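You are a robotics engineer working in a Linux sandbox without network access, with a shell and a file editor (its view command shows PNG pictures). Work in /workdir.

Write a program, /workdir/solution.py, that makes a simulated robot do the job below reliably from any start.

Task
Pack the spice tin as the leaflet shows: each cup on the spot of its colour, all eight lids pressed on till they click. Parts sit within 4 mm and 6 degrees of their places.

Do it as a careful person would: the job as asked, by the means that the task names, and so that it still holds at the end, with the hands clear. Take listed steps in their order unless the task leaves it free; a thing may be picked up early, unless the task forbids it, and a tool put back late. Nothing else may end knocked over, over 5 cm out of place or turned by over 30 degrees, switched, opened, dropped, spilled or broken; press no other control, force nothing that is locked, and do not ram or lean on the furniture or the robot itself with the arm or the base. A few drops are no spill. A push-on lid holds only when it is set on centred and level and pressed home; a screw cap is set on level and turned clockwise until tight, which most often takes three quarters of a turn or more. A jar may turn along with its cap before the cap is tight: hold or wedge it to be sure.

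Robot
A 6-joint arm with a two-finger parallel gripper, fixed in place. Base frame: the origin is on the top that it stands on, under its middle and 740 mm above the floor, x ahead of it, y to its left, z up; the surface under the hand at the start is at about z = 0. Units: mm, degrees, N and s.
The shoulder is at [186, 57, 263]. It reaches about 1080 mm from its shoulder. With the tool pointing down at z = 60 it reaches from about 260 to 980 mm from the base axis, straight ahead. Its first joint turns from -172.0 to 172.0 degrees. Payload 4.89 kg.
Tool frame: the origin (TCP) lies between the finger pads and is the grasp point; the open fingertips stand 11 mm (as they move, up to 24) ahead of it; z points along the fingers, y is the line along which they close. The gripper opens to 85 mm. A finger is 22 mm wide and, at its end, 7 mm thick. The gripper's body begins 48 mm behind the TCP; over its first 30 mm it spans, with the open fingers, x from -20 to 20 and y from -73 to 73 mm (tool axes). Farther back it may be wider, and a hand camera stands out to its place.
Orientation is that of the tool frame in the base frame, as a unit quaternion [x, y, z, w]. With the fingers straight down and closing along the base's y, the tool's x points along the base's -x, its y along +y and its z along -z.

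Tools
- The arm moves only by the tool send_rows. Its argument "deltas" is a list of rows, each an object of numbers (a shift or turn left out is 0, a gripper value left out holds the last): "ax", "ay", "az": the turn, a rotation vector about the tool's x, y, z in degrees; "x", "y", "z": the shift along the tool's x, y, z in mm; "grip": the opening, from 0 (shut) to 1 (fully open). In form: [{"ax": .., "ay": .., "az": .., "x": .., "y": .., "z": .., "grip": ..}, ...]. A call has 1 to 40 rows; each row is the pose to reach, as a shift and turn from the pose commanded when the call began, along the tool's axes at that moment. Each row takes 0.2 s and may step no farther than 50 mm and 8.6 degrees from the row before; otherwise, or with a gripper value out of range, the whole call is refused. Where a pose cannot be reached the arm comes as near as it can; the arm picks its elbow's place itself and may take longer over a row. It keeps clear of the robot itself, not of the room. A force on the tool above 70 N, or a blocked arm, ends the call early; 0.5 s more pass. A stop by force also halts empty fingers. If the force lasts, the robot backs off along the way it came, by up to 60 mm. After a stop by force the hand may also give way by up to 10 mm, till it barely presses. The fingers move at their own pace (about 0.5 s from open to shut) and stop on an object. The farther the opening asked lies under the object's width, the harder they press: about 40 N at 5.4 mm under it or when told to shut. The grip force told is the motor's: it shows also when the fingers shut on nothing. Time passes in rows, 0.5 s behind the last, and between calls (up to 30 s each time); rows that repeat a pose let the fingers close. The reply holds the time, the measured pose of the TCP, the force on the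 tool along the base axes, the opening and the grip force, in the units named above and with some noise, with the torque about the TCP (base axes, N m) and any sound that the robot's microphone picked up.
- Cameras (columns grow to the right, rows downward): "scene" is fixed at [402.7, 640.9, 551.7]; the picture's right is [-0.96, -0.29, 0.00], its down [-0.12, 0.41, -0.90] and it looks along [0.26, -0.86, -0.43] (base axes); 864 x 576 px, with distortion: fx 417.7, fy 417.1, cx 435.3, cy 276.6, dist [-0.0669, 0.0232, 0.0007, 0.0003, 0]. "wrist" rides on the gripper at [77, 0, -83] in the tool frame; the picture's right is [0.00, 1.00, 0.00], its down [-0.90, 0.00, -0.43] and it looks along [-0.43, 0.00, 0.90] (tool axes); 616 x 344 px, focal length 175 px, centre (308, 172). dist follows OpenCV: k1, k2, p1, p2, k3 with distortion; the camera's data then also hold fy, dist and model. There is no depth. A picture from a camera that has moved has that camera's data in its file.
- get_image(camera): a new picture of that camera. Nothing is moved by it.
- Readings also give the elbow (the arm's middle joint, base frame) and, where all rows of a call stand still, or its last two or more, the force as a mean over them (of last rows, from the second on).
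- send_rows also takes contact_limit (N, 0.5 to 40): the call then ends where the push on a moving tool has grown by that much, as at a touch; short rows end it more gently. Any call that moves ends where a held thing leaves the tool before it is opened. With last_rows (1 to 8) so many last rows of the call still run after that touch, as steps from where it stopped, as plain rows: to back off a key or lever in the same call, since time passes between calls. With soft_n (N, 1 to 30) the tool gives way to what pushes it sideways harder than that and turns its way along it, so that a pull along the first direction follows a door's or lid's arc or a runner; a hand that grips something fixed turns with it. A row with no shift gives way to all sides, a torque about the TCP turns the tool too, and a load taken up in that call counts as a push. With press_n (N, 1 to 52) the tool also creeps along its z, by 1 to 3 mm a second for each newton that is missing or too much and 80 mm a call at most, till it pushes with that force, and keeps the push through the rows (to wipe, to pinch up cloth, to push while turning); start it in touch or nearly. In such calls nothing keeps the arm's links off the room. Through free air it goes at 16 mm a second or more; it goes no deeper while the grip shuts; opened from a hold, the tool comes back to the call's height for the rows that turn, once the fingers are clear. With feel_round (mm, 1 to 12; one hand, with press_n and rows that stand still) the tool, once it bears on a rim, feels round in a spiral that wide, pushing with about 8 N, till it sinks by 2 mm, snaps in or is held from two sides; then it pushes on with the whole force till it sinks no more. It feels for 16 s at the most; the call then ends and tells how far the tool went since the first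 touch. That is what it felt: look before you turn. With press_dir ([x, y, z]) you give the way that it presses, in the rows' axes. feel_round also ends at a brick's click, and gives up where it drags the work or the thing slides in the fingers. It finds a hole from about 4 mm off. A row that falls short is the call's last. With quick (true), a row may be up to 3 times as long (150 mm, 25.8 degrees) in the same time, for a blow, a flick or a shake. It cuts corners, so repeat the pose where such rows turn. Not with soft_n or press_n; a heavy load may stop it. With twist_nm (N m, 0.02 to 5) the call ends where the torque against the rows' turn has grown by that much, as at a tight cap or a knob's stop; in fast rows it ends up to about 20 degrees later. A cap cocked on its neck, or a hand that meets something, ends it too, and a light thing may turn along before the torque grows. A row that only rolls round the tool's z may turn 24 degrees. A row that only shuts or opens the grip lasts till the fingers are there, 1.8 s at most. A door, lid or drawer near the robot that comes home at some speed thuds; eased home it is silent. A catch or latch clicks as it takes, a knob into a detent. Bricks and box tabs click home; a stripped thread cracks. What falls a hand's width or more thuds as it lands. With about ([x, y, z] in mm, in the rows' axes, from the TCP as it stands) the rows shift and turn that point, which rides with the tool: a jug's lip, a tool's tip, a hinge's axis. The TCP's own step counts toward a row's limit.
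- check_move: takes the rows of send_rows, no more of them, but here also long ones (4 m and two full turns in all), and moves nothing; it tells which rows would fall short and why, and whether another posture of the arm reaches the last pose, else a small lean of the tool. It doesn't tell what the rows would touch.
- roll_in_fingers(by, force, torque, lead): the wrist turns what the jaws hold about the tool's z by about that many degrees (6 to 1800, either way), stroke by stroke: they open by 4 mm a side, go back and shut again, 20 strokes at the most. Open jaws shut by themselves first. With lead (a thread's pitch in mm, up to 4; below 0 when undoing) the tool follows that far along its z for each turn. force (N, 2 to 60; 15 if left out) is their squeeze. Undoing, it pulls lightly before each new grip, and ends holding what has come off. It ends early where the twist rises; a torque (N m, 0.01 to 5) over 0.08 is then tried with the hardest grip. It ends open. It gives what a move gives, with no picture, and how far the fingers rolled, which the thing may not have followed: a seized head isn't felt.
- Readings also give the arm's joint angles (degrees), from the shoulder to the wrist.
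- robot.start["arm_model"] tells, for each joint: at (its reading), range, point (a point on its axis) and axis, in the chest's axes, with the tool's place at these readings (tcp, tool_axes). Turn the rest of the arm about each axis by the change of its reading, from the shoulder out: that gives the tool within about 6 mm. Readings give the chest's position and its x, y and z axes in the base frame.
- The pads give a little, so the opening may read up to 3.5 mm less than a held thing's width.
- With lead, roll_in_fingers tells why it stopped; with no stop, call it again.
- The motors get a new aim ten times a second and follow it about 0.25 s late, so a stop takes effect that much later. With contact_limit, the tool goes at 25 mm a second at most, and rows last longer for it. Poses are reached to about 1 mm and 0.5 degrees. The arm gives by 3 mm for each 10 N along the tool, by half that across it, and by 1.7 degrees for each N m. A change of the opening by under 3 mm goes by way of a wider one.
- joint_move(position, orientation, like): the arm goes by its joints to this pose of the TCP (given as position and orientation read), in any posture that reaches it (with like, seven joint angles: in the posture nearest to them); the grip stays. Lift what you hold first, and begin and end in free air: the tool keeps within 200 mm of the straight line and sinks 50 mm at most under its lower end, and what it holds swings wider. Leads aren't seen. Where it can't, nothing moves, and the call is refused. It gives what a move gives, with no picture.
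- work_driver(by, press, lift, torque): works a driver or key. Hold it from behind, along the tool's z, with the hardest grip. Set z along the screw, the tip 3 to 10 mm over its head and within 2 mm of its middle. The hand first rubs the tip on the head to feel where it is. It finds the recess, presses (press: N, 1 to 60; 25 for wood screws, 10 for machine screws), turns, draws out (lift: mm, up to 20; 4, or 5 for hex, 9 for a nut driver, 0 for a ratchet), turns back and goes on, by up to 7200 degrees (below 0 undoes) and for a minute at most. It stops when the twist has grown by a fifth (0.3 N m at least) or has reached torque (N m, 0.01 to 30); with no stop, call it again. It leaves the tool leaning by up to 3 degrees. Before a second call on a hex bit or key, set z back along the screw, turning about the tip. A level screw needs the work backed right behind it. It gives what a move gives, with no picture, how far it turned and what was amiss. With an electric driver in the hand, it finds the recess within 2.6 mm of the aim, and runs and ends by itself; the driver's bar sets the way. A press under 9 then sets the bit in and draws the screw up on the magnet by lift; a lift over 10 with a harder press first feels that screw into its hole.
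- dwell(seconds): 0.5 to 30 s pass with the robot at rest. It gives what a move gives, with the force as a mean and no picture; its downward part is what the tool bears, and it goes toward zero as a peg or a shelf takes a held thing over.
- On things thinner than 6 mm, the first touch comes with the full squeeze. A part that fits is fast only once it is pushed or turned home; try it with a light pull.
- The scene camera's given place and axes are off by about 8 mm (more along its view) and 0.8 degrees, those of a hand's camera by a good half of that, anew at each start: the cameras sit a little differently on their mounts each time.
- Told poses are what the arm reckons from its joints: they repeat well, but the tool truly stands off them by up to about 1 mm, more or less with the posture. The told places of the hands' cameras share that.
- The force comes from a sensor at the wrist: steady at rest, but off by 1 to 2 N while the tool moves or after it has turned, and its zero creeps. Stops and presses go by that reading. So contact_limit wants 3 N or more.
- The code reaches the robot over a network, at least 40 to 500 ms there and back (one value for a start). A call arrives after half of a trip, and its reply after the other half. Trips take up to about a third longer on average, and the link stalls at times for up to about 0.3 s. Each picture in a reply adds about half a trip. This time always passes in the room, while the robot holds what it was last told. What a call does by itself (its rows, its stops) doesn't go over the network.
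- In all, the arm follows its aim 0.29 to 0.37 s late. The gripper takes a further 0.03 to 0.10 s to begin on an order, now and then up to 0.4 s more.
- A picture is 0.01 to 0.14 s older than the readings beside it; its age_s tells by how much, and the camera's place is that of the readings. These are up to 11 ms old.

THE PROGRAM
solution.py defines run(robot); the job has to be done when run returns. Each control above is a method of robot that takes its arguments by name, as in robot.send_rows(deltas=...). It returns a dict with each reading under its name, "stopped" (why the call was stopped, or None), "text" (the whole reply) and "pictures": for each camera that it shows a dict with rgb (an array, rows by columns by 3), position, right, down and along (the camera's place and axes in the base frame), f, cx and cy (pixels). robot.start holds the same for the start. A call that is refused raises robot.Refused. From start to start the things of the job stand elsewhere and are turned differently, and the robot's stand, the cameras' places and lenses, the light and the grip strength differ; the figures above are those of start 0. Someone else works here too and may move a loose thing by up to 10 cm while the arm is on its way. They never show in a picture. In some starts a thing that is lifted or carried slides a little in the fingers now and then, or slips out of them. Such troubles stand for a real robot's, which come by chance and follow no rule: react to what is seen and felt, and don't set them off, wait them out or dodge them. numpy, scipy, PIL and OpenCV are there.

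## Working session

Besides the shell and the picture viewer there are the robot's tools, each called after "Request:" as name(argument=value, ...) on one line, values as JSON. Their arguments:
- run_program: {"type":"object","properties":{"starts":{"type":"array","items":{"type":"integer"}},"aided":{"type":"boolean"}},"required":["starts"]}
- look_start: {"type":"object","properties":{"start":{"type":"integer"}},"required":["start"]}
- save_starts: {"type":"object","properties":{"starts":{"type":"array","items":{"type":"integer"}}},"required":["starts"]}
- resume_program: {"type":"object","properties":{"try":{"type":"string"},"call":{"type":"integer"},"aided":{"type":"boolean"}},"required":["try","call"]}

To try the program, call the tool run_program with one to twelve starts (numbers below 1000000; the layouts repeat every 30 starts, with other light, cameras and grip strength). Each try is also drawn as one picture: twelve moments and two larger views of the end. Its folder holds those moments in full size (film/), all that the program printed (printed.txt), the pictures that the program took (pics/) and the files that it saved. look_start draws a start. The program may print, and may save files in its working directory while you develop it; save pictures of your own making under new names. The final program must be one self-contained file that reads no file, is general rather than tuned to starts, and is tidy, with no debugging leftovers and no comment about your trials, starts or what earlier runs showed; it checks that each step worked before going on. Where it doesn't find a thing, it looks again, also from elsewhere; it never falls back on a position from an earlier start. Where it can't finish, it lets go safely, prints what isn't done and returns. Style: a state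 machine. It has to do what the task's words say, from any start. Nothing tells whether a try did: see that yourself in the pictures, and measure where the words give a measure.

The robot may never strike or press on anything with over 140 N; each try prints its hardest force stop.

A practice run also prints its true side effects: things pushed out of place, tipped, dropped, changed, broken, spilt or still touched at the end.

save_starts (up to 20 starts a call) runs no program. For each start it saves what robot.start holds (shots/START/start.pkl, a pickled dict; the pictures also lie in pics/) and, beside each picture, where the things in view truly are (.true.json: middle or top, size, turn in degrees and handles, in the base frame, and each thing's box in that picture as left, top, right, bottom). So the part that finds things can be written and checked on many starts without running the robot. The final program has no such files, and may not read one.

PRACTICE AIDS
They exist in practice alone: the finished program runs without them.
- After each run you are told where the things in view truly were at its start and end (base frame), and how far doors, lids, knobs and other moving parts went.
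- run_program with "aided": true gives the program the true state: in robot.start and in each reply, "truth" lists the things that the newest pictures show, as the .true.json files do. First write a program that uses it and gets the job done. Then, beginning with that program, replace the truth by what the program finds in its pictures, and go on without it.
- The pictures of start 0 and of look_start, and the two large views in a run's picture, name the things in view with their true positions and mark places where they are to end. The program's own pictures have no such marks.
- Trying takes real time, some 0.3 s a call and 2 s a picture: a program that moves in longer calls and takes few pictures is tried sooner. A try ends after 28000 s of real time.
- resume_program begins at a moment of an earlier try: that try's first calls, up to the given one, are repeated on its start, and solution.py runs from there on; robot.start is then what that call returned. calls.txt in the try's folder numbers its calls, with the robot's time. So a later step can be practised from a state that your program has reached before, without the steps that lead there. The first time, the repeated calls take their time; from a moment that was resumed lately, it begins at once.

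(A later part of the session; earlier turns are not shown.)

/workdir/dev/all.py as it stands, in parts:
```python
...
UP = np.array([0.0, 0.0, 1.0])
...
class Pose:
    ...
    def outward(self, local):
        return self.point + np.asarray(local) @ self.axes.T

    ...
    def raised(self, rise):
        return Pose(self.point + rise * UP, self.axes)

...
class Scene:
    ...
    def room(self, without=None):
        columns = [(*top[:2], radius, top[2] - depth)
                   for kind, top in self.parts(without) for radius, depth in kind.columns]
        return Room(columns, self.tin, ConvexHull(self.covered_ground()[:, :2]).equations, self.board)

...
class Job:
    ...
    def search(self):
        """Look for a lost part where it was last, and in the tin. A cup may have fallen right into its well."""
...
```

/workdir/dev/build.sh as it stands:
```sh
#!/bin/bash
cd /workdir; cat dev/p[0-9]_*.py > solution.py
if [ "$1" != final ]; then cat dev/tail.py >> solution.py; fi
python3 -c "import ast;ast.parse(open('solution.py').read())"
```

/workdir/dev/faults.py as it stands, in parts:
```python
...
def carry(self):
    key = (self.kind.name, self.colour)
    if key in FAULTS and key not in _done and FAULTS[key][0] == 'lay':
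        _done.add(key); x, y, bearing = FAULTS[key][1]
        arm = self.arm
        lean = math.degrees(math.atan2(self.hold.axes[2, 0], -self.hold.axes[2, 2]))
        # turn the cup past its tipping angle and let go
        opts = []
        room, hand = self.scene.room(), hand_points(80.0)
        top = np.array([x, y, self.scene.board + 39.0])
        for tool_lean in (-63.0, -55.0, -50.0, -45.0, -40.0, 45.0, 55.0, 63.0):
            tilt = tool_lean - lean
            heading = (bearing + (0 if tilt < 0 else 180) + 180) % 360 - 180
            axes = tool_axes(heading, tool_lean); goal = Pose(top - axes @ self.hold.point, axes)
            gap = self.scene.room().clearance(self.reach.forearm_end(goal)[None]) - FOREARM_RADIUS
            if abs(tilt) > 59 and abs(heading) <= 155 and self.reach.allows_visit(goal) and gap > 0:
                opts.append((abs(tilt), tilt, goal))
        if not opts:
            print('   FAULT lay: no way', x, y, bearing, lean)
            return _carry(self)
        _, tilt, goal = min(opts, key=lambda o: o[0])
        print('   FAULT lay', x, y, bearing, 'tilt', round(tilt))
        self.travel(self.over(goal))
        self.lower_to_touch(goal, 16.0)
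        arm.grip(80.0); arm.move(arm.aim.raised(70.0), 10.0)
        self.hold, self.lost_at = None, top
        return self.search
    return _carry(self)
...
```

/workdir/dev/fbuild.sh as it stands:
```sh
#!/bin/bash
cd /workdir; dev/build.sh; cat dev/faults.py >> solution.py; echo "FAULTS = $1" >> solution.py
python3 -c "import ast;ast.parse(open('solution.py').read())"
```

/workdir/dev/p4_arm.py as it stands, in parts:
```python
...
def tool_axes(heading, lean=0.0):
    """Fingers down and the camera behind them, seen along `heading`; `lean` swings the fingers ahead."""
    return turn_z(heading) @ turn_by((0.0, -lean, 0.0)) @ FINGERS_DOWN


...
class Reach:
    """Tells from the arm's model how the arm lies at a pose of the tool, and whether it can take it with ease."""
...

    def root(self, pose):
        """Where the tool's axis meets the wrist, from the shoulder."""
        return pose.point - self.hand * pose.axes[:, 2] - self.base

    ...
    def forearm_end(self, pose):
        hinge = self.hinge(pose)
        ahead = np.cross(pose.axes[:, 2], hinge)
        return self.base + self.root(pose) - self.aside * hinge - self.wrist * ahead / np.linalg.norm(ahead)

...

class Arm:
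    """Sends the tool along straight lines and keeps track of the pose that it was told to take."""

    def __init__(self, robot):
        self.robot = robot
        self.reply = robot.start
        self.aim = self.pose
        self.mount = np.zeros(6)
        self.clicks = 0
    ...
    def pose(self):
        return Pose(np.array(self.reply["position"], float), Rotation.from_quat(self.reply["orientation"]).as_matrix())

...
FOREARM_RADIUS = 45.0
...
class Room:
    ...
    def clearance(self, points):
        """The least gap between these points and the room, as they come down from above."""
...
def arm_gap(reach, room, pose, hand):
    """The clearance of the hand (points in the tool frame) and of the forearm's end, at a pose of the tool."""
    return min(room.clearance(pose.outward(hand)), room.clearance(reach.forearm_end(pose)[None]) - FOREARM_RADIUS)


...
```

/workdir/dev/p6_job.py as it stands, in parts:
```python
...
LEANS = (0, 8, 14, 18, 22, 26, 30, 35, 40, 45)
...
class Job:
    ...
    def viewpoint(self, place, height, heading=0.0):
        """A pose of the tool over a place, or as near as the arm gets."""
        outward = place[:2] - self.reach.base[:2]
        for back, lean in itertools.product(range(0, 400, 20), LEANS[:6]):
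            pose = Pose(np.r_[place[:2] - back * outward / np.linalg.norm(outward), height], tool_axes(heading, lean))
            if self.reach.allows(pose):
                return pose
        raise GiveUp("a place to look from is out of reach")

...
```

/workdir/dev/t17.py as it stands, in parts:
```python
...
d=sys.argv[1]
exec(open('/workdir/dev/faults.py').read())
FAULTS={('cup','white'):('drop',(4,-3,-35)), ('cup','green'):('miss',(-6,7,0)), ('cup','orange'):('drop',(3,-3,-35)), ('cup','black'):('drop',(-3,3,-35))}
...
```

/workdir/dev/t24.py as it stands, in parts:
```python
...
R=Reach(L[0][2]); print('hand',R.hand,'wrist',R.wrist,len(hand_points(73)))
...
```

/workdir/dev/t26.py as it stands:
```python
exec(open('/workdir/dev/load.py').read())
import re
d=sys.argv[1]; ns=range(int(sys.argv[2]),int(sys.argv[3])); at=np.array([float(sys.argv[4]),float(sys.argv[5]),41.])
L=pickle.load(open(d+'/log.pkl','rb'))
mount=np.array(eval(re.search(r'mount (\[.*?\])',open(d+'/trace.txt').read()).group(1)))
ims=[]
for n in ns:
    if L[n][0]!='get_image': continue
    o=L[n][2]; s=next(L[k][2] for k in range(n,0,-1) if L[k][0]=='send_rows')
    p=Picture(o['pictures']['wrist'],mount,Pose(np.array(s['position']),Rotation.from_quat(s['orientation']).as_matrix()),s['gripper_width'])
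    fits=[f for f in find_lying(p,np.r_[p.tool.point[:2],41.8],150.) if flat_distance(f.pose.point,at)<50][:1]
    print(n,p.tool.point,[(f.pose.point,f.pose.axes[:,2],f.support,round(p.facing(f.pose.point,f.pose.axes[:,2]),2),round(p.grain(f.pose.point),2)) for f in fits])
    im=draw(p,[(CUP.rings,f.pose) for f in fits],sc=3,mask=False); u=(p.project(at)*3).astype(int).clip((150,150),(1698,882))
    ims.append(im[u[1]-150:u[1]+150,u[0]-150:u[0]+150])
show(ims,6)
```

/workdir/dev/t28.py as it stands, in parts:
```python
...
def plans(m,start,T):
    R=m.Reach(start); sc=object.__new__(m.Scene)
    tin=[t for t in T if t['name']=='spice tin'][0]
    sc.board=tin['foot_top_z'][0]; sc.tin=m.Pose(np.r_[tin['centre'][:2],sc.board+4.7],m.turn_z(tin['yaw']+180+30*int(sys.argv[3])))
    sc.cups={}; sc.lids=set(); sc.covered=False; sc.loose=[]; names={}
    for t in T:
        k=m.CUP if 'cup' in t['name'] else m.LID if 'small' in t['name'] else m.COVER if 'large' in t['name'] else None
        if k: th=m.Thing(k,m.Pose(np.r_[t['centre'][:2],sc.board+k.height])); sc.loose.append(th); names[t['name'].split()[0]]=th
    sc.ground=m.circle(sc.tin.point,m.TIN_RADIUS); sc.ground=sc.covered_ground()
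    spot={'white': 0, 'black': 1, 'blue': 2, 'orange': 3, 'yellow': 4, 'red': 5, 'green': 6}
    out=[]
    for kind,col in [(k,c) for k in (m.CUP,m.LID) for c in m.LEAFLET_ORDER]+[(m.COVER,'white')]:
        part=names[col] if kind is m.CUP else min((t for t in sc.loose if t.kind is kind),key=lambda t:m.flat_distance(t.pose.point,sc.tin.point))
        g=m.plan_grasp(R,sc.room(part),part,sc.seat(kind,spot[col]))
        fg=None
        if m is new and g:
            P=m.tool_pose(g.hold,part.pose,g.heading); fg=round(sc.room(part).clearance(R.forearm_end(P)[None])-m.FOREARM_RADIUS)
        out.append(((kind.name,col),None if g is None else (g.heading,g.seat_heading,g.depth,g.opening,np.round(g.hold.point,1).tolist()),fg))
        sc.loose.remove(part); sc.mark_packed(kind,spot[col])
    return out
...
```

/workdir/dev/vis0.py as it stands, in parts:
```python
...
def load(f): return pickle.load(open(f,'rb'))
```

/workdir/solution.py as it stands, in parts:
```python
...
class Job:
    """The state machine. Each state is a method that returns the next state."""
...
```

```bash
cd /workdir; python3 - <<'EOF'
import re
rows={}; worst=[]
for l in open('/workdir/runs/030_start22/map.txt'):
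    x,y,h,s,mine,t=l.split(' ',5)
    m=re.search(r'row (\d+): ([^;]*)',t)
    mine=(int(mine)-5)*2.5
    if m and 'joint 3' not in m.group(2):
        at=(int(m.group(1))-5)*2.5
        worst.append((at-mine,x,y,h,s,at,mine,m.group(2)[:45]))
for w in sorted(worst)[:25]: print(w)
print(len(worst)); print([w for w in worst if w[1]=='928.0'])
EOF
```

```text
(-235.0, '420.0', '-100.0', '150', '1', 0.0, 235.0, 'joint 6 at its end (1 is at the shoulder)')
(-225.0, '420.0', '-100.0', '140', '1', 10.0, 235.0, 'joint 6 at its end (1 is at the shoulder)')
(-167.5, '560.0', '0.0', '-10', '1', 67.5, 235.0, 'joint 4 at its end (1 is at the shoulder)')
(-167.5, '560.0', '0.0', '0', '1', 67.5, 235.0, 'joint 4 at its end (1 is at the shoulder)')
(-165.0, '560.0', '0.0', '-20', '1', 70.0, 235.0, 'joint 4 at its end (1 is at the shoulder)')
(-12.5, '420.0', '-100.0', '150', '-1', 0.0, 12.5, 'joint 6 at its end (1 is at the shoulder)')
(15.0, '420.0', '130.0', '20', '1', 30.0, 15.0, "the arm would meet the robot's body")
(17.5, '420.0', '-100.0', '-10', '1', 30.0, 12.5, "the arm would meet the robot's body")
(17.5, '420.0', '-100.0', '-20', '1', 30.0, 12.5, "the arm would meet the robot's body")
(17.5, '420.0', '-100.0', '-30', '1', 30.0, 12.5, "the arm would meet the robot's body")
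(17.5, '420.0', '-100.0', '0', '1', 30.0, 12.5, "the arm would meet the robot's body")
(17.5, '420.0', '130.0', '-150', '-1', 32.5, 15.0, "the arm would meet the robot's body")
(17.5, '420.0', '130.0', '-30', '1', 70.0, 52.5, "the arm would meet the robot's body")
(17.5, '420.0', '130.0', '0', '1', 32.5, 15.0, "the arm would meet the robot's body")
(17.5, '420.0', '130.0', '10', '1', 32.5, 15.0, "the arm would meet the robot's body")
(17.5, '420.0', '130.0', '150', '-1', 70.0, 52.5, "the arm would meet the robot's body")
(17.5, '420.0', '130.0', '30', '1', 32.5, 15.0, "the arm would meet the robot's body")
(20.0, '420.0', '-100.0', '-40', '1', 32.5, 12.5, "the arm would meet the robot's body")
(20.0, '420.0', '-100.0', '-70', '1', 67.5, 47.5, "the arm would meet the robot's body")
(20.0, '420.0', '-100.0', '10', '1', 32.5, 12.5, "the arm would meet the robot's body")
(20.0, '420.0', '-100.0', '110', '-1', 67.5, 47.5, "the arm would meet the robot's body")
(20.0, '420.0', '-100.0', '140', '-1', 32.5, 12.5, "the arm would meet the robot's body")
(20.0, '420.0', '-100.0', '20', '1', 35.0, 15.0, "the arm would meet the robot's body")
(20.0, '420.0', '130.0', '-10', '1', 37.5, 17.5, "the arm would meet the robot's body")
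(20.0, '420.0', '130.0', '-130', '-1', 37.5, 17.5, "the arm would meet the robot's body")
55
[(25.0, '928.0', '-6.0', '-80', '1', 62.5, 37.5, "the arm would meet the robot's body"), (25.0, '928.0', '-6.0', '-70', '1', 65.0, 40.0, "the arm would meet the robot's body"), (25.0, '928.0', '-6.0', '100', '-1', 62.5, 37.5, "the arm would meet the robot's body"), (25.0, '928.0', '-6.0', '110', '-1', 65.0, 40.0, "the arm would meet the robot's body")]
```

```bash
cd /workdir; python3 - <<'EOF'
p='dev/p4_arm.py'; s=open(p).read()
old=s[s.index("    def root(self, pose):"):s.index("class Arm:")]
new='''    def joints(self, pose):
        """For a pose of the tool: the forearm's end, the elbow's axis and the axis of the wrist's middle joint."""
        root = pose.point - self.hand * pose.axes[:, 2]
        x, y, _ = root - self.base
        bearing = math.atan2(y, x) - math.asin(np.clip(self.aside / math.hypot(x, y), -1.0, 1.0))
        hinge = np.array([-math.sin(bearing), math.cos(bearing), 0.0])
        ahead = np.cross(pose.axes[:, 2], hinge)
        ahead /= np.linalg.norm(ahead)
        return root - self.aside * hinge - self.wrist * ahead, hinge, ahead

    def allows(self, pose):
        """Whether the arm is neither stretched nor folded, and the hand is not bent aside against the wrist."""
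        end, hinge, _ = self.joints(pose)
        return (np.linalg.norm(end - self.base) <= self.longest and abs(hinge @ pose.axes[:, 2]) < 0.6
                and (end - self.base) @ np.cross(hinge, UP) > 0.21 * self.longest)

    def allows_visit(self, pose):
        """Whether the tool can come down to a pose from above, with its roll short of the joint's end."""
        return self.allows(pose) and self.allows(pose.raised(90.0)) and self.joints(pose)[2] @ pose.axes[:, 0] < 0.985


'''
s=s.replace(old,new)
s=s.replace('''    return min(room.clearance(pose.outward(hand)), room.clearance(reach.forearm_end(pose)[None]) - FOREARM_RADIUS)
''','''    forearm_end = reach.joints(pose)[0]
    return min(room.clearance(pose.outward(hand)), room.clearance(forearm_end[None]) - FOREARM_RADIUS)
''')
open(p,'w').write(s)
p='dev/p6_job.py'; s=open(p).read()
s=s.replace("for back, lean in itertools.product(range(0, 400, 20), LEANS[:6]):","for back, lean in itertools.product(sorted(range(-200, 400, 20), key=abs), LEANS[:6]):")
open(p,'w').write(s)
for p in ('dev/faults.py','dev/t28.py'):
    s=open(p).read(); s=s.replace("self.reach.forearm_end(goal)","self.reach.joints(goal)[0]").replace("R.forearm_end(P)","R.joints(P)[0]"); open(p,'w').write(s)
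EOF
awk 'length>120{print FILENAME": "FNR}' dev/p*.py; python3 dev/t24.py
cat > dev/t31.py <<'EOF'
exec(open('/workdir/dev/load.py').read())
import re
L=pickle.load(open('runs/028_start22/log.pkl','rb')); R=Reach(L[0][2]); worst=[]
for l in open('/workdir/runs/030_start22/map.txt'):
    x,y,h,s,_,t=l.split(' ',5); m=re.search(r'row (\d+): ([^;]*)',t)
    if m:
        at=max(0,(int(m.group(1))-5)*2.5)
        mine=next((a for a in np.arange(0,71,2.5) if not R.allows_visit(Pose(np.array([float(x),float(y),30.]),tool_axes(float(h),int(s)*a)))),99)
        if 'joint 3' not in m.group(2): worst.append((float(at-mine),x,y,h,s,at,float(mine),m.group(2)[:35]))
for w in sorted(worst)[:10]: print(w)
EOF
python3 dev/t31.py; (python3 dev/t28.py 100 108 0 > /tmp/a.txt 2>&1 &  python3 dev/t28.py 112 120 1 > /tmp/b.txt 2>&1; wait); cat /tmp/a.txt /tmp/b.txt
```

```text
hand 242.06952000000004 wrist 100.00449999999998 722
55 55.00000000000001 [-5.73  0.   -0.54]
-55 -55.00000000000001 [ 5.73  0.   -0.54]
100 100.0 [-6.89  0.    4.69]
(1011, 64) -150:l50/h-149/g4 -120:l50/h-119/g3 -90:l-65/h91/g6 -60:l-95/h121/g7 -30:l95/h-29/g10 0:l105/h-1/g1 30:l95/h29/g5 60:l105/h60/g9 90:l85/h89/g8 120:l50/h120/g12 150:l50/h150/g12 180:l-50/h-0/g7
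(960, -85) -150:l65/h-149/g9 -120:l77/h-120/g15 -90:l77/h-90/g15 -60:l77/h-59/g11 -30:l85/h-30/g16 0:l85/h1/g1 30:none 60:l77/h59/g9 90:l50/h90/g12 120:l50/h120/g5 150:none 180:l-77/h-1/g1
(870, 60) -150:none -120:l50/h-119/g5 -90:l50/h-90/g10 -60:l60/h-61/g4 -30:none 0:none 30:l-65/h-150/g7 60:l50/h60/g12 90:l50/h90/g12 120:l50/h120/g12 150:l50/h149/g3 180:none
(1040, -90) -150:l65/h-149/g10 -120:l70/h-118/g3 -90:l85/h-87/g1 -60:l-105/h121/g6 -30:l105/h-29/g9 0:l105/h1/g1 30:l105/h28/g2 60:l95/h58/g3 90:l85/h87/g1 120:l50/h119/g7 150:l60/h148/g2 180:l-50/h-0/g3
(-31.5, '560.0', '0.0', '-10', '1', 67.5, 99.0, 'joint 4 at its end (1 is at the sho')
(-31.5, '560.0', '0.0', '0', '1', 67.5, 99.0, 'joint 4 at its end (1 is at the sho')
(-29.0, '560.0', '0.0', '-20', '1', 70.0, 99.0, 'joint 4 at its end (1 is at the sho')
(0.0, '420.0', '-100.0', '150', '-1', 0, 0.0, 'joint 6 at its end (1 is at the sho')
(0.0, '420.0', '-100.0', '150', '1', 0, 0.0, 'joint 6 at its end (1 is at the sho')
(7.5, '420.0', '-100.0', '-60', '1', 45.0, 37.5, "the arm would meet the robot's body")
(7.5, '420.0', '-100.0', '120', '-1', 45.0, 37.5, "the arm would meet the robot's body")
(7.5, '420.0', '130.0', '0', '1', 32.5, 25.0, "the arm would meet the robot's body")
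(7.5, '420.0', '130.0', '20', '1', 30.0, 22.5, "the arm would meet the robot's body")
(10.0, '420.0', '-100.0', '-10', '1', 30.0, 20.0, "the arm would meet the robot's body")
100 least forearm gap 10 []
101 least forearm gap 14 []
102 incomplete
103 least forearm gap 17 []
104 least forearm gap 17 []
105 least forearm gap 17 []
106 least forearm gap 17 []
107 least forearm gap 17 []
112 least forearm gap 11 []
113 least forearm gap 19 []
114 least forearm gap 21 []
115 least forearm gap 14 []
116 least forearm gap 19 []
117 least forearm gap 19 []
118 least forearm gap 14 []
119 least forearm gap 17 []
```

```bash
cd /workdir; python3 - <<'EOF'
p='dev/faults.py'; s=open(p).read()
s=s.replace("for tool_lean in (-63.0, -55.0, -50.0, -45.0, -40.0, 45.0, 55.0, 63.0):","for tool_lean in (-35.0, -32.0, -29.0, -26.0):")
s+='''
_plan, _locate, _LEANS = plan_grasp, Job.locate, LEANS
_steep = [False]
def locate(self):
    key = (self.kind.name, self.colour)
    _steep[0] = key in FAULTS and key not in _done and FAULTS[key][0] == 'lay'
    return _locate(self)
Job.locate = locate
def plan_grasp(reach, room, part, seat):
    global LEANS
    LEANS = (35,) if _steep[0] else _LEANS
    grasp = _plan(reach, room, part, seat)
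    LEANS = _LEANS
    return grasp or _plan(reach, room, part, seat)
'''
open(p,'w').write(s)
EOF
dev/fbuild.sh "{('cup','orange'): ('lay',(880,-20,140)), ('cup','blue'): ('lay',(900,10,-100)), ('cup','black'): ('lay',(900,0,80))}"; tail -3 solution.py
```

```text
    LEANS = _LEANS
    return grasp or _plan(reach, room, part, seat)
FAULTS = {('cup','orange'): ('lay',(880,-20,140)), ('cup','blue'): ('lay',(900,10,-100)), ('cup','black'): ('lay',(900,0,80))}
```

Request:
run_program(starts=[3694,22], aided=true)

```text
start 3694: the program ran to its end; ended at 445 s after 184 calls; force stops 0; side effects: none; picture: runs/031_start3694/film.png
truly, at the start (base frame, mm): spice tin middle [700.0, -35.0, 42.0], turned -180.0 degrees; white spice cup middle [1045.0, -100.0, 30.0], turned -180.0 degrees; yellow spice cup middle [865.0, -10.0, 30.0], turned -180.0 degrees; red spice cup middle [1045.0, 80.0, 30.0], turned -180.0 degrees; green spice cup middle [955.0, -100.0, 30.0], turned -180.0 degrees; black spice cup middle [1045.0, -10.0, 30.0], turned -180.0 degrees; blue spice cup middle [955.0, -10.0, 30.0], turned -180.0 degrees; orange spice cup middle [865.0, -100.0, 30.0], turned -180.0 degrees; small clear lid middle [970.0, 133.0, 22.0], turned -180.0 degrees; small clear lid middle [880.0, 133.0, 22.0], turned -180.0 degrees; small clear lid middle [790.0, 133.0, 22.0], turned -180.0 degrees; small clear lid middle [700.0, 133.0, 22.0], turned -180.0 degrees; small clear lid middle [610.0, 133.0, 22.0], turned -180.0 degrees; small clear lid middle [520.0, 133.0, 22.0], turned -180.0 degrees; small clear lid middle [430.0, 133.0, 22.0], turned -180.0 degrees; large window lid middle [450.0, -35.0, 31.0], turned 180.0 degrees
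truly, at the end (base frame, mm): spice tin middle [700.0, -35.0, 42.0], turned -180.0 degrees; white spice cup middle [700.0, -36.0, 34.0], turned -180.0 degrees; yellow spice cup middle [637.0, -36.0, 34.0], turned -179.0 degrees; red spice cup middle [670.0, -88.0, 34.0], turned 40.0 degrees; green spice cup middle [731.0, -90.0, 34.0], turned 180.0 degrees; black spice cup middle [1045.0, -10.0, 30.0], turned -180.0 degrees; blue spice cup middle [955.0, -10.0, 30.0], turned -180.0 degrees; orange spice cup middle [879.0, -28.0, 40.0], turned 54.0 degrees; small clear lid middle [970.0, 133.0, 22.0], turned -180.0 degrees; small clear lid middle [880.0, 133.0, 22.0], turned -180.0 degrees; small clear lid middle [790.0, 133.0, 22.0], turned -180.0 degrees; small clear lid middle [700.0, 133.0, 22.0], turned -180.0 degrees; small clear lid middle [610.0, 133.0, 22.0], turned -180.0 degrees; small clear lid middle [520.0, 133.0, 22.0], turned -180.0 degrees; small clear lid middle [430.0, 133.0, 22.0], turned -180.0 degrees; large window lid middle [450.0, -35.0, 31.0], turned -180.0 degrees
Not finished: 3 tries to find the loose parts were not enough (the orange cup). Still to do: the orange cup, the blue cup, the black cup, the lid of the white cup, the lid of the green cup, the lid of the red cup, the lid of the yellow cup, the lid of the orange cup, the lid of the blue cup, the lid of the black cup, the large lid. cpu 126

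start 22: the program ran to its end; ended at 598 s after 340 calls; force stops 0; side effects: none; picture: runs/031_start22/film.png
truly, at the start (base frame, mm): spice tin middle [701.0, -30.0, 42.0], turned 177.0 degrees; white spice cup middle [1043.0, -111.0, 30.0], turned 177.0 degrees; yellow spice cup middle [867.0, -13.0, 30.0], turned 177.0 degrees; red spice cup middle [1051.0, 69.0, 30.0], turned 177.0 degrees; green spice cup middle [953.0, -107.0, 30.0], turned 177.0 degrees; blue spice cup middle [957.0, -17.0, 30.0], turned 177.0 degrees; orange spice cup middle [863.0, -103.0, 30.0], turned 177.0 degrees; small clear lid middle [978.0, 125.0, 22.0], turned 177.0 degrees; small clear lid middle [889.0, 129.0, 22.0], turned 177.0 degrees; small clear lid middle [799.0, 133.0, 22.0], turned 177.0 degrees; small clear lid middle [709.0, 137.0, 22.0], turned 177.0 degrees; small clear lid middle [619.0, 141.0, 22.0], turned 177.0 degrees; small clear lid middle [529.0, 145.0, 22.0], turned 177.0 degrees; small clear lid middle [439.0, 149.0, 22.0], turned 177.0 degrees; large window lid middle [452.0, -19.0, 31.0], turned 177.0 degrees
truly, at the end (base frame, mm): spice tin middle [702.0, -31.0, 42.0], turned 177.0 degrees; white spice cup middle [703.0, -31.0, 34.0], turned 177.0 degrees; yellow spice cup middle [640.0, -28.0, 34.0], turned 177.0 degrees; red spice cup middle [669.0, -84.0, 34.0], turned 56.0 degrees; green spice cup middle [731.0, -86.0, 34.0], turned 177.0 degrees; black spice cup middle [765.0, -33.0, 34.0], turned -106.0 degrees; blue spice cup middle [735.0, 23.0, 34.0], turned 176.0 degrees; orange spice cup middle [674.0, 25.0, 34.0], turned 146.0 degrees; small clear lid middle [735.0, 23.0, 58.0], turned 177.0 degrees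; small clear lid middle [640.0, -28.0, 58.0], turned 177.0 degrees; small clear lid middle [731.0, -86.0, 58.0], turned 177.0 degrees; small clear lid middle [703.0, -31.0, 58.0], turned 177.0 degrees; small clear lid middle [669.0, -84.0, 58.0], turned 177.0 degrees; small clear lid middle [674.0, 25.0, 58.0], turned 177.0 degrees; small clear lid middle [765.0, -33.0, 58.0], turned 177.0 degrees; large window lid middle [702.0, -31.0, 81.0], turned 177.0 degrees
The tin is packed: seven cups on their spots, and all eight lids clicked. cpu 67
```

```bash
cd /workdir; for s in 3694 22; do echo == $s; grep -n -A400 "== orange cup" runs/031_start$s/trace.txt | cut -c1-230 | sed -n 1,66p | grep -v "check>\|carry>\|set_down>"; done; python3 - <<'EOF'
import pickle
L=pickle.load(open('/workdir/runs/031_start3694/log.pkl','rb'))
for k,(c,kw,o) in enumerate(L):
    if c=='get_image' and k>100:
        t=o.get('truth'); T=t['things'] if isinstance(t,dict) else t
        print(k,[ (x['centre'],x['yaw'],x['tilt']) for x in T if 'orange' in x['name']],end=' | ')
        if k>125: break
EOF
```

```text
== 3694
36: 92 choose_step>locate ======== orange cup t=173.7
37- 92 locate>take at [ 865.2 -100.3   49.1] tilt 0 true [ 865. -100.   30.] head -100->-90 lean 35 hold [-0.   0.  -9.8] depth 24 open 73.0
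38- 94 take>carry 
39-   FAULT lay 880 -20 140 tilt -61
40-     [105] [883.3 -22.   41.9] w 55.9 lim 4.0 ['stopped in row 17: TOUCH']
41-107 search>locate 
42-128 locate>survey 
43-128 survey>choose_step blue(956,-10) s(700,132) s(791,133) s(611,132) black(1045,-10) s(881,132) s(970,133) l(450,-36) s(431,132) s(520,131)
44:144 choose_step>locate ======== orange cup t=325.9
45-144 locate>survey 
46-144 survey>choose_step blue(956,-11) s(700,132) s(791,133) s(611,132) black(1045,-11) s(881,132) s(970,133) l(450,-36) s(431,131) s(520,131)
47:167 choose_step>locate ======== orange cup t=391.6
48-167 locate>survey 
49-167 survey>choose_step blue(956,-11) s(700,132) s(791,133) s(610,132) black(1046,-10) s(881,132) s(970,133) l(450,-36) s(431,131) s(520,131)
50:183 choose_step>locate ======== orange cup t=439.7
51-183 locate>survey 
52-183 park>None 
53-Not finished: 3 tries to find the loose parts were not enough (the orange cup). Still to do: the orange cup, the blue cup, the black cup, the lid of the white cup, the lid of the green cup, the lid of the red cup, the lid of th
== 22
36: 91 choose_step>locate ======== orange cup t=166.7
37- 91 locate>take at [ 863.8 -103.2   49.1] tilt 0 true [ 863. -103.   30.] head -110->-90 lean 35 hold [-2.5  0.  -8.1] depth 24 open 73.0
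38- 93 take>carry 
39-   FAULT lay 880 -20 140 tilt -61
40-     [104] [884.2 -23.7  47. ] w 56.3 lim 4.0 ['stopped in row 17: TOUCH']
41-106 search>locate 
42-108 locate>take at [920.7 -61.1  49.1] tilt 0 true [920. -60.  30.] head 20->100 lean 0 hold [-3.   0.   2.5] depth 17 open 73.0
43-110 take>carry 
45-117 line_up>set_down slid [ 0.2 -0.1  0.1] tilt 0.0 w 56.3 est-true [ 0.4 -0.1  1.3] tt 0 tin-true [ 0.7 -0.8] gap 3.0
46-     [121] [674.   21.7  56.4] w 56.3 lim 4.0 ['stopped in row 12: TOUCH']
49-126 choose_step>locate ======== blue cup t=241.0
50-126 locate>take at [959.  -14.9  49.1] tilt 0 true [958. -15.  30.] head -90->-150 lean 35 hold [-2.5  0.  -8.1] depth 24 open 73.0
51-129 take>carry 
52-   FAULT lay 900 10 -100 tilt -61
53-     [139] [901.1  15.9  46. ] w 57.7 lim 4.0 ['stopped in row 16: TOUCH']
54-141 search>locate 
55-143 locate>take at [910.4  66.8  49.1] tilt 0 true [910.  68.  30.] head 40->40 lean 0 hold [0.  0.  2.5] depth 17 open 73.0
56-145 take>carry 
58-152 line_up>set_down slid [0.2 0.  0.1] tilt 0.3 w 56.3 est-true [ 0.3 -0.5  0.9] tt 0 tin-true [ 0.8 -0.9] gap 1.2
59-     [156] [735.9  21.5  56. ] w 56.3 lim 4.0 ['stopped in row 12: TOUCH']
62-161 choose_step>locate ======== black cup t=309.6
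63-161 locate>take at [1046.9  -21.4   49.1] tilt 0 true [1047.  -21.   30.] head 0->0 lean 35 hold [-0.   0.   1.2] depth 15 open 73.0
64-163 take>carry 
65-   FAULT lay 900 0 80 tilt -61
66-     [173] [900.2  -0.   53.7] w 58.1 lim 4.0 ['stopped in row 17: TOUCH']
67-175 search>locate 
68-177 locate>take at [889.9 -49.7  49.1] tilt 0 true [890. -49.  30.] head 0->0 lean 0 hold [ 6.   0.  -4.5] depth 24 open 73.0
69-179 take>carry 
71-186 line_up>set_down slid [-0.  -0.1 -0. ] tilt 0.0 w 56.3 est-true [ 1.  -0.3  1. ] tt 0 tin-true [ 0.8 -1. ] gap -1.4
72-     [190] [770.4 -33.6  49.3] w 56.3 lim 4.0 ['stopped in row 12: TOUCH']
75-195 choose_step>locate ======== lid of the white cup t=373.2
76-195 locate>take at [709.1 136.8  32.7] tilt 0 true [709. 137.  22.] head 0->0 lean 0 hold [ 0.   0.  12.5] depth 12 open 30.5
77-197 take>carry 
79-203 line_up>set_down slid [ 0.2 -0.   0.1] tilt 0.1 w 15.7 est-true [ 0.1 -0.5 -0.2] tt 0 tin-true [ 0.7 -1.1] gap 3.8
80-     [207] [703.2 -31.3  82. ] w 15.7 lim 4.0 ['stopped in row 11: TOUCH']
82-     [208] [703.2 -31.5  80.9] w 15.7 lim 14.0 ['heard: snap', 'stopped in row 8: TOUCH']
83-207 press>release over seat -0.0
85-213 choose_step>locate ======== lid of the green cup t=400.1
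86-213 locate>take at [799.1 132.7  32.7] tilt 0 true [799. 133.  22.] head 0->0 lean 0 hold [ 0.   0.  12.5] depth 12 open 30.5
87-215 take>carry 
89-221 line_up>set_down slid [0.6 0.1 0.5] tilt 0.1 w 15.7 est-true [-0.3 -0.9  0.6] tt 0 tin-true [ 0.9 -1.3] gap 3.8
90-     [225] [731.1 -86.5  83.4] w 15.7 lim 4.0 ['stopped in row 11: TOUCH']
92-     [226] [731.2 -86.6  82.1] w 15.7 lim 14.0 ['heard: snap', 'stopped in row 8: TOUCH']
93-225 press>release over seat 0.8
95-231 choose_step>locate ======== lid of the red cup t=427.3
96-231 locate>take at [619.1 140.9  32.7] tilt 0 true [619. 141.  22.] head 0->0 lean 0 hold [ 0.   0.  12.5] depth 12 open 30.5
97-233 take>carry 
99-239 line_up>set_down slid [ 0.   0.1 -0.1] tilt 0.1 w 15.7 est-true [ 0.  -0.3  0.1] tt 0 tin-true [ 0.8 -1.5] gap 3.7
100-     [243] [669.2 -84.6  82.3] w 15.7 lim 4.0 ['stopped in row 11: TOUCH']
110 [([879.0, -28.0, 40.0], 54.0, 83)] | 112 [([879.0, -28.0, 40.0], 54.0, 83)] | 115 [([879.0, -28.0, 40.0], 54.0, 83)] | 118 [([879.0, -28.0, 40.0], 54.0, 83)] | 120 [([879.0, -28.0, 40.0], 54.0, 83)] | 122 [([879.0, -28.0, 40.0], 54.0, 83)] | 125 [([879.0, -28.0, 40.0], 54.0, 83)] | 128 [([879.0, -28.0, 40.0], 54.0, 83)] | 
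```

```bash
cd /workdir; python3 dev/t26.py runs/031_start3694 107 184 868 -18
```

```text
110 [880.1 -20.3 153.3] [(array([864.1 , -18.06,  41.82]), array([-0.83,  0.55,  0.12]), array([0.56]), np.float64(0.33), np.float64(1.18))]
112 [880.1 -20.2 153.2] []
115 [880.4 -20.1 153.6] [(array([864.24, -17.64,  41.81]), array([-0.77,  0.62,  0.12]), array([0.67]), np.float64(0.22), np.float64(1.22))]
118 [880.1 -20.3 153.1] []
120 [700.  -35.4 152.4] []
122 [700.  -35.1 153. ] []
125 [700.7 -35.3 153. ] []
128 [700.7 -35.2 152.9] []
130 [959.8 -49.6 203.2] []
132 [510.1 -25.1 202.6] []
134 [735.9  93.  203.2] []
136 [1036.5   76.6  203.3] []
138 [517.6 124.2 200.8] []
140 [699.  -36.3 201.2] []
142 [1026.1 -124.1  201.8] []
144 [507.  -94.  201.9] []
146 [959.3 -52.  163.1] []
148 [509.2 -24.7 162.2] []
150 [736.2  93.3 162.5] []
152 [755.3 -12.6 123.5] [(array([865.63, -18.18,  41.84]), array([-0.83,  0.54,  0.12]), array([0.78]), np.float64(0.7), np.float64(1.33))]
154 [755.1 -12.3 123.1] [(array([865.2 , -17.48,  41.83]), array([-0.83,  0.55,  0.12]), array([0.72]), np.float64(0.31), np.float64(1.0))]
157 [755.3 -13.  122.2] []
159 [1036.7   76.2  163.9] []
161 [518.8 124.8 161.5] []
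163 [699.  -36.8 162.4] []
165 [1025.9 -124.1  163.3] []
167 [506.1 -94.8 161.9] []
169 [957.9 -51.1 243.2] []
171 [508.5 -25.7 241.9] []
173 [737.1  92.  242.3] []
175 [1036.6   75.3  242.6] []
177 [518.5 124.8 241.6] []
179 [699.5 -36.7 242.6] []
181 [1025.6 -124.8  243.3] []
183 [506.  -94.4 241.5] []
```

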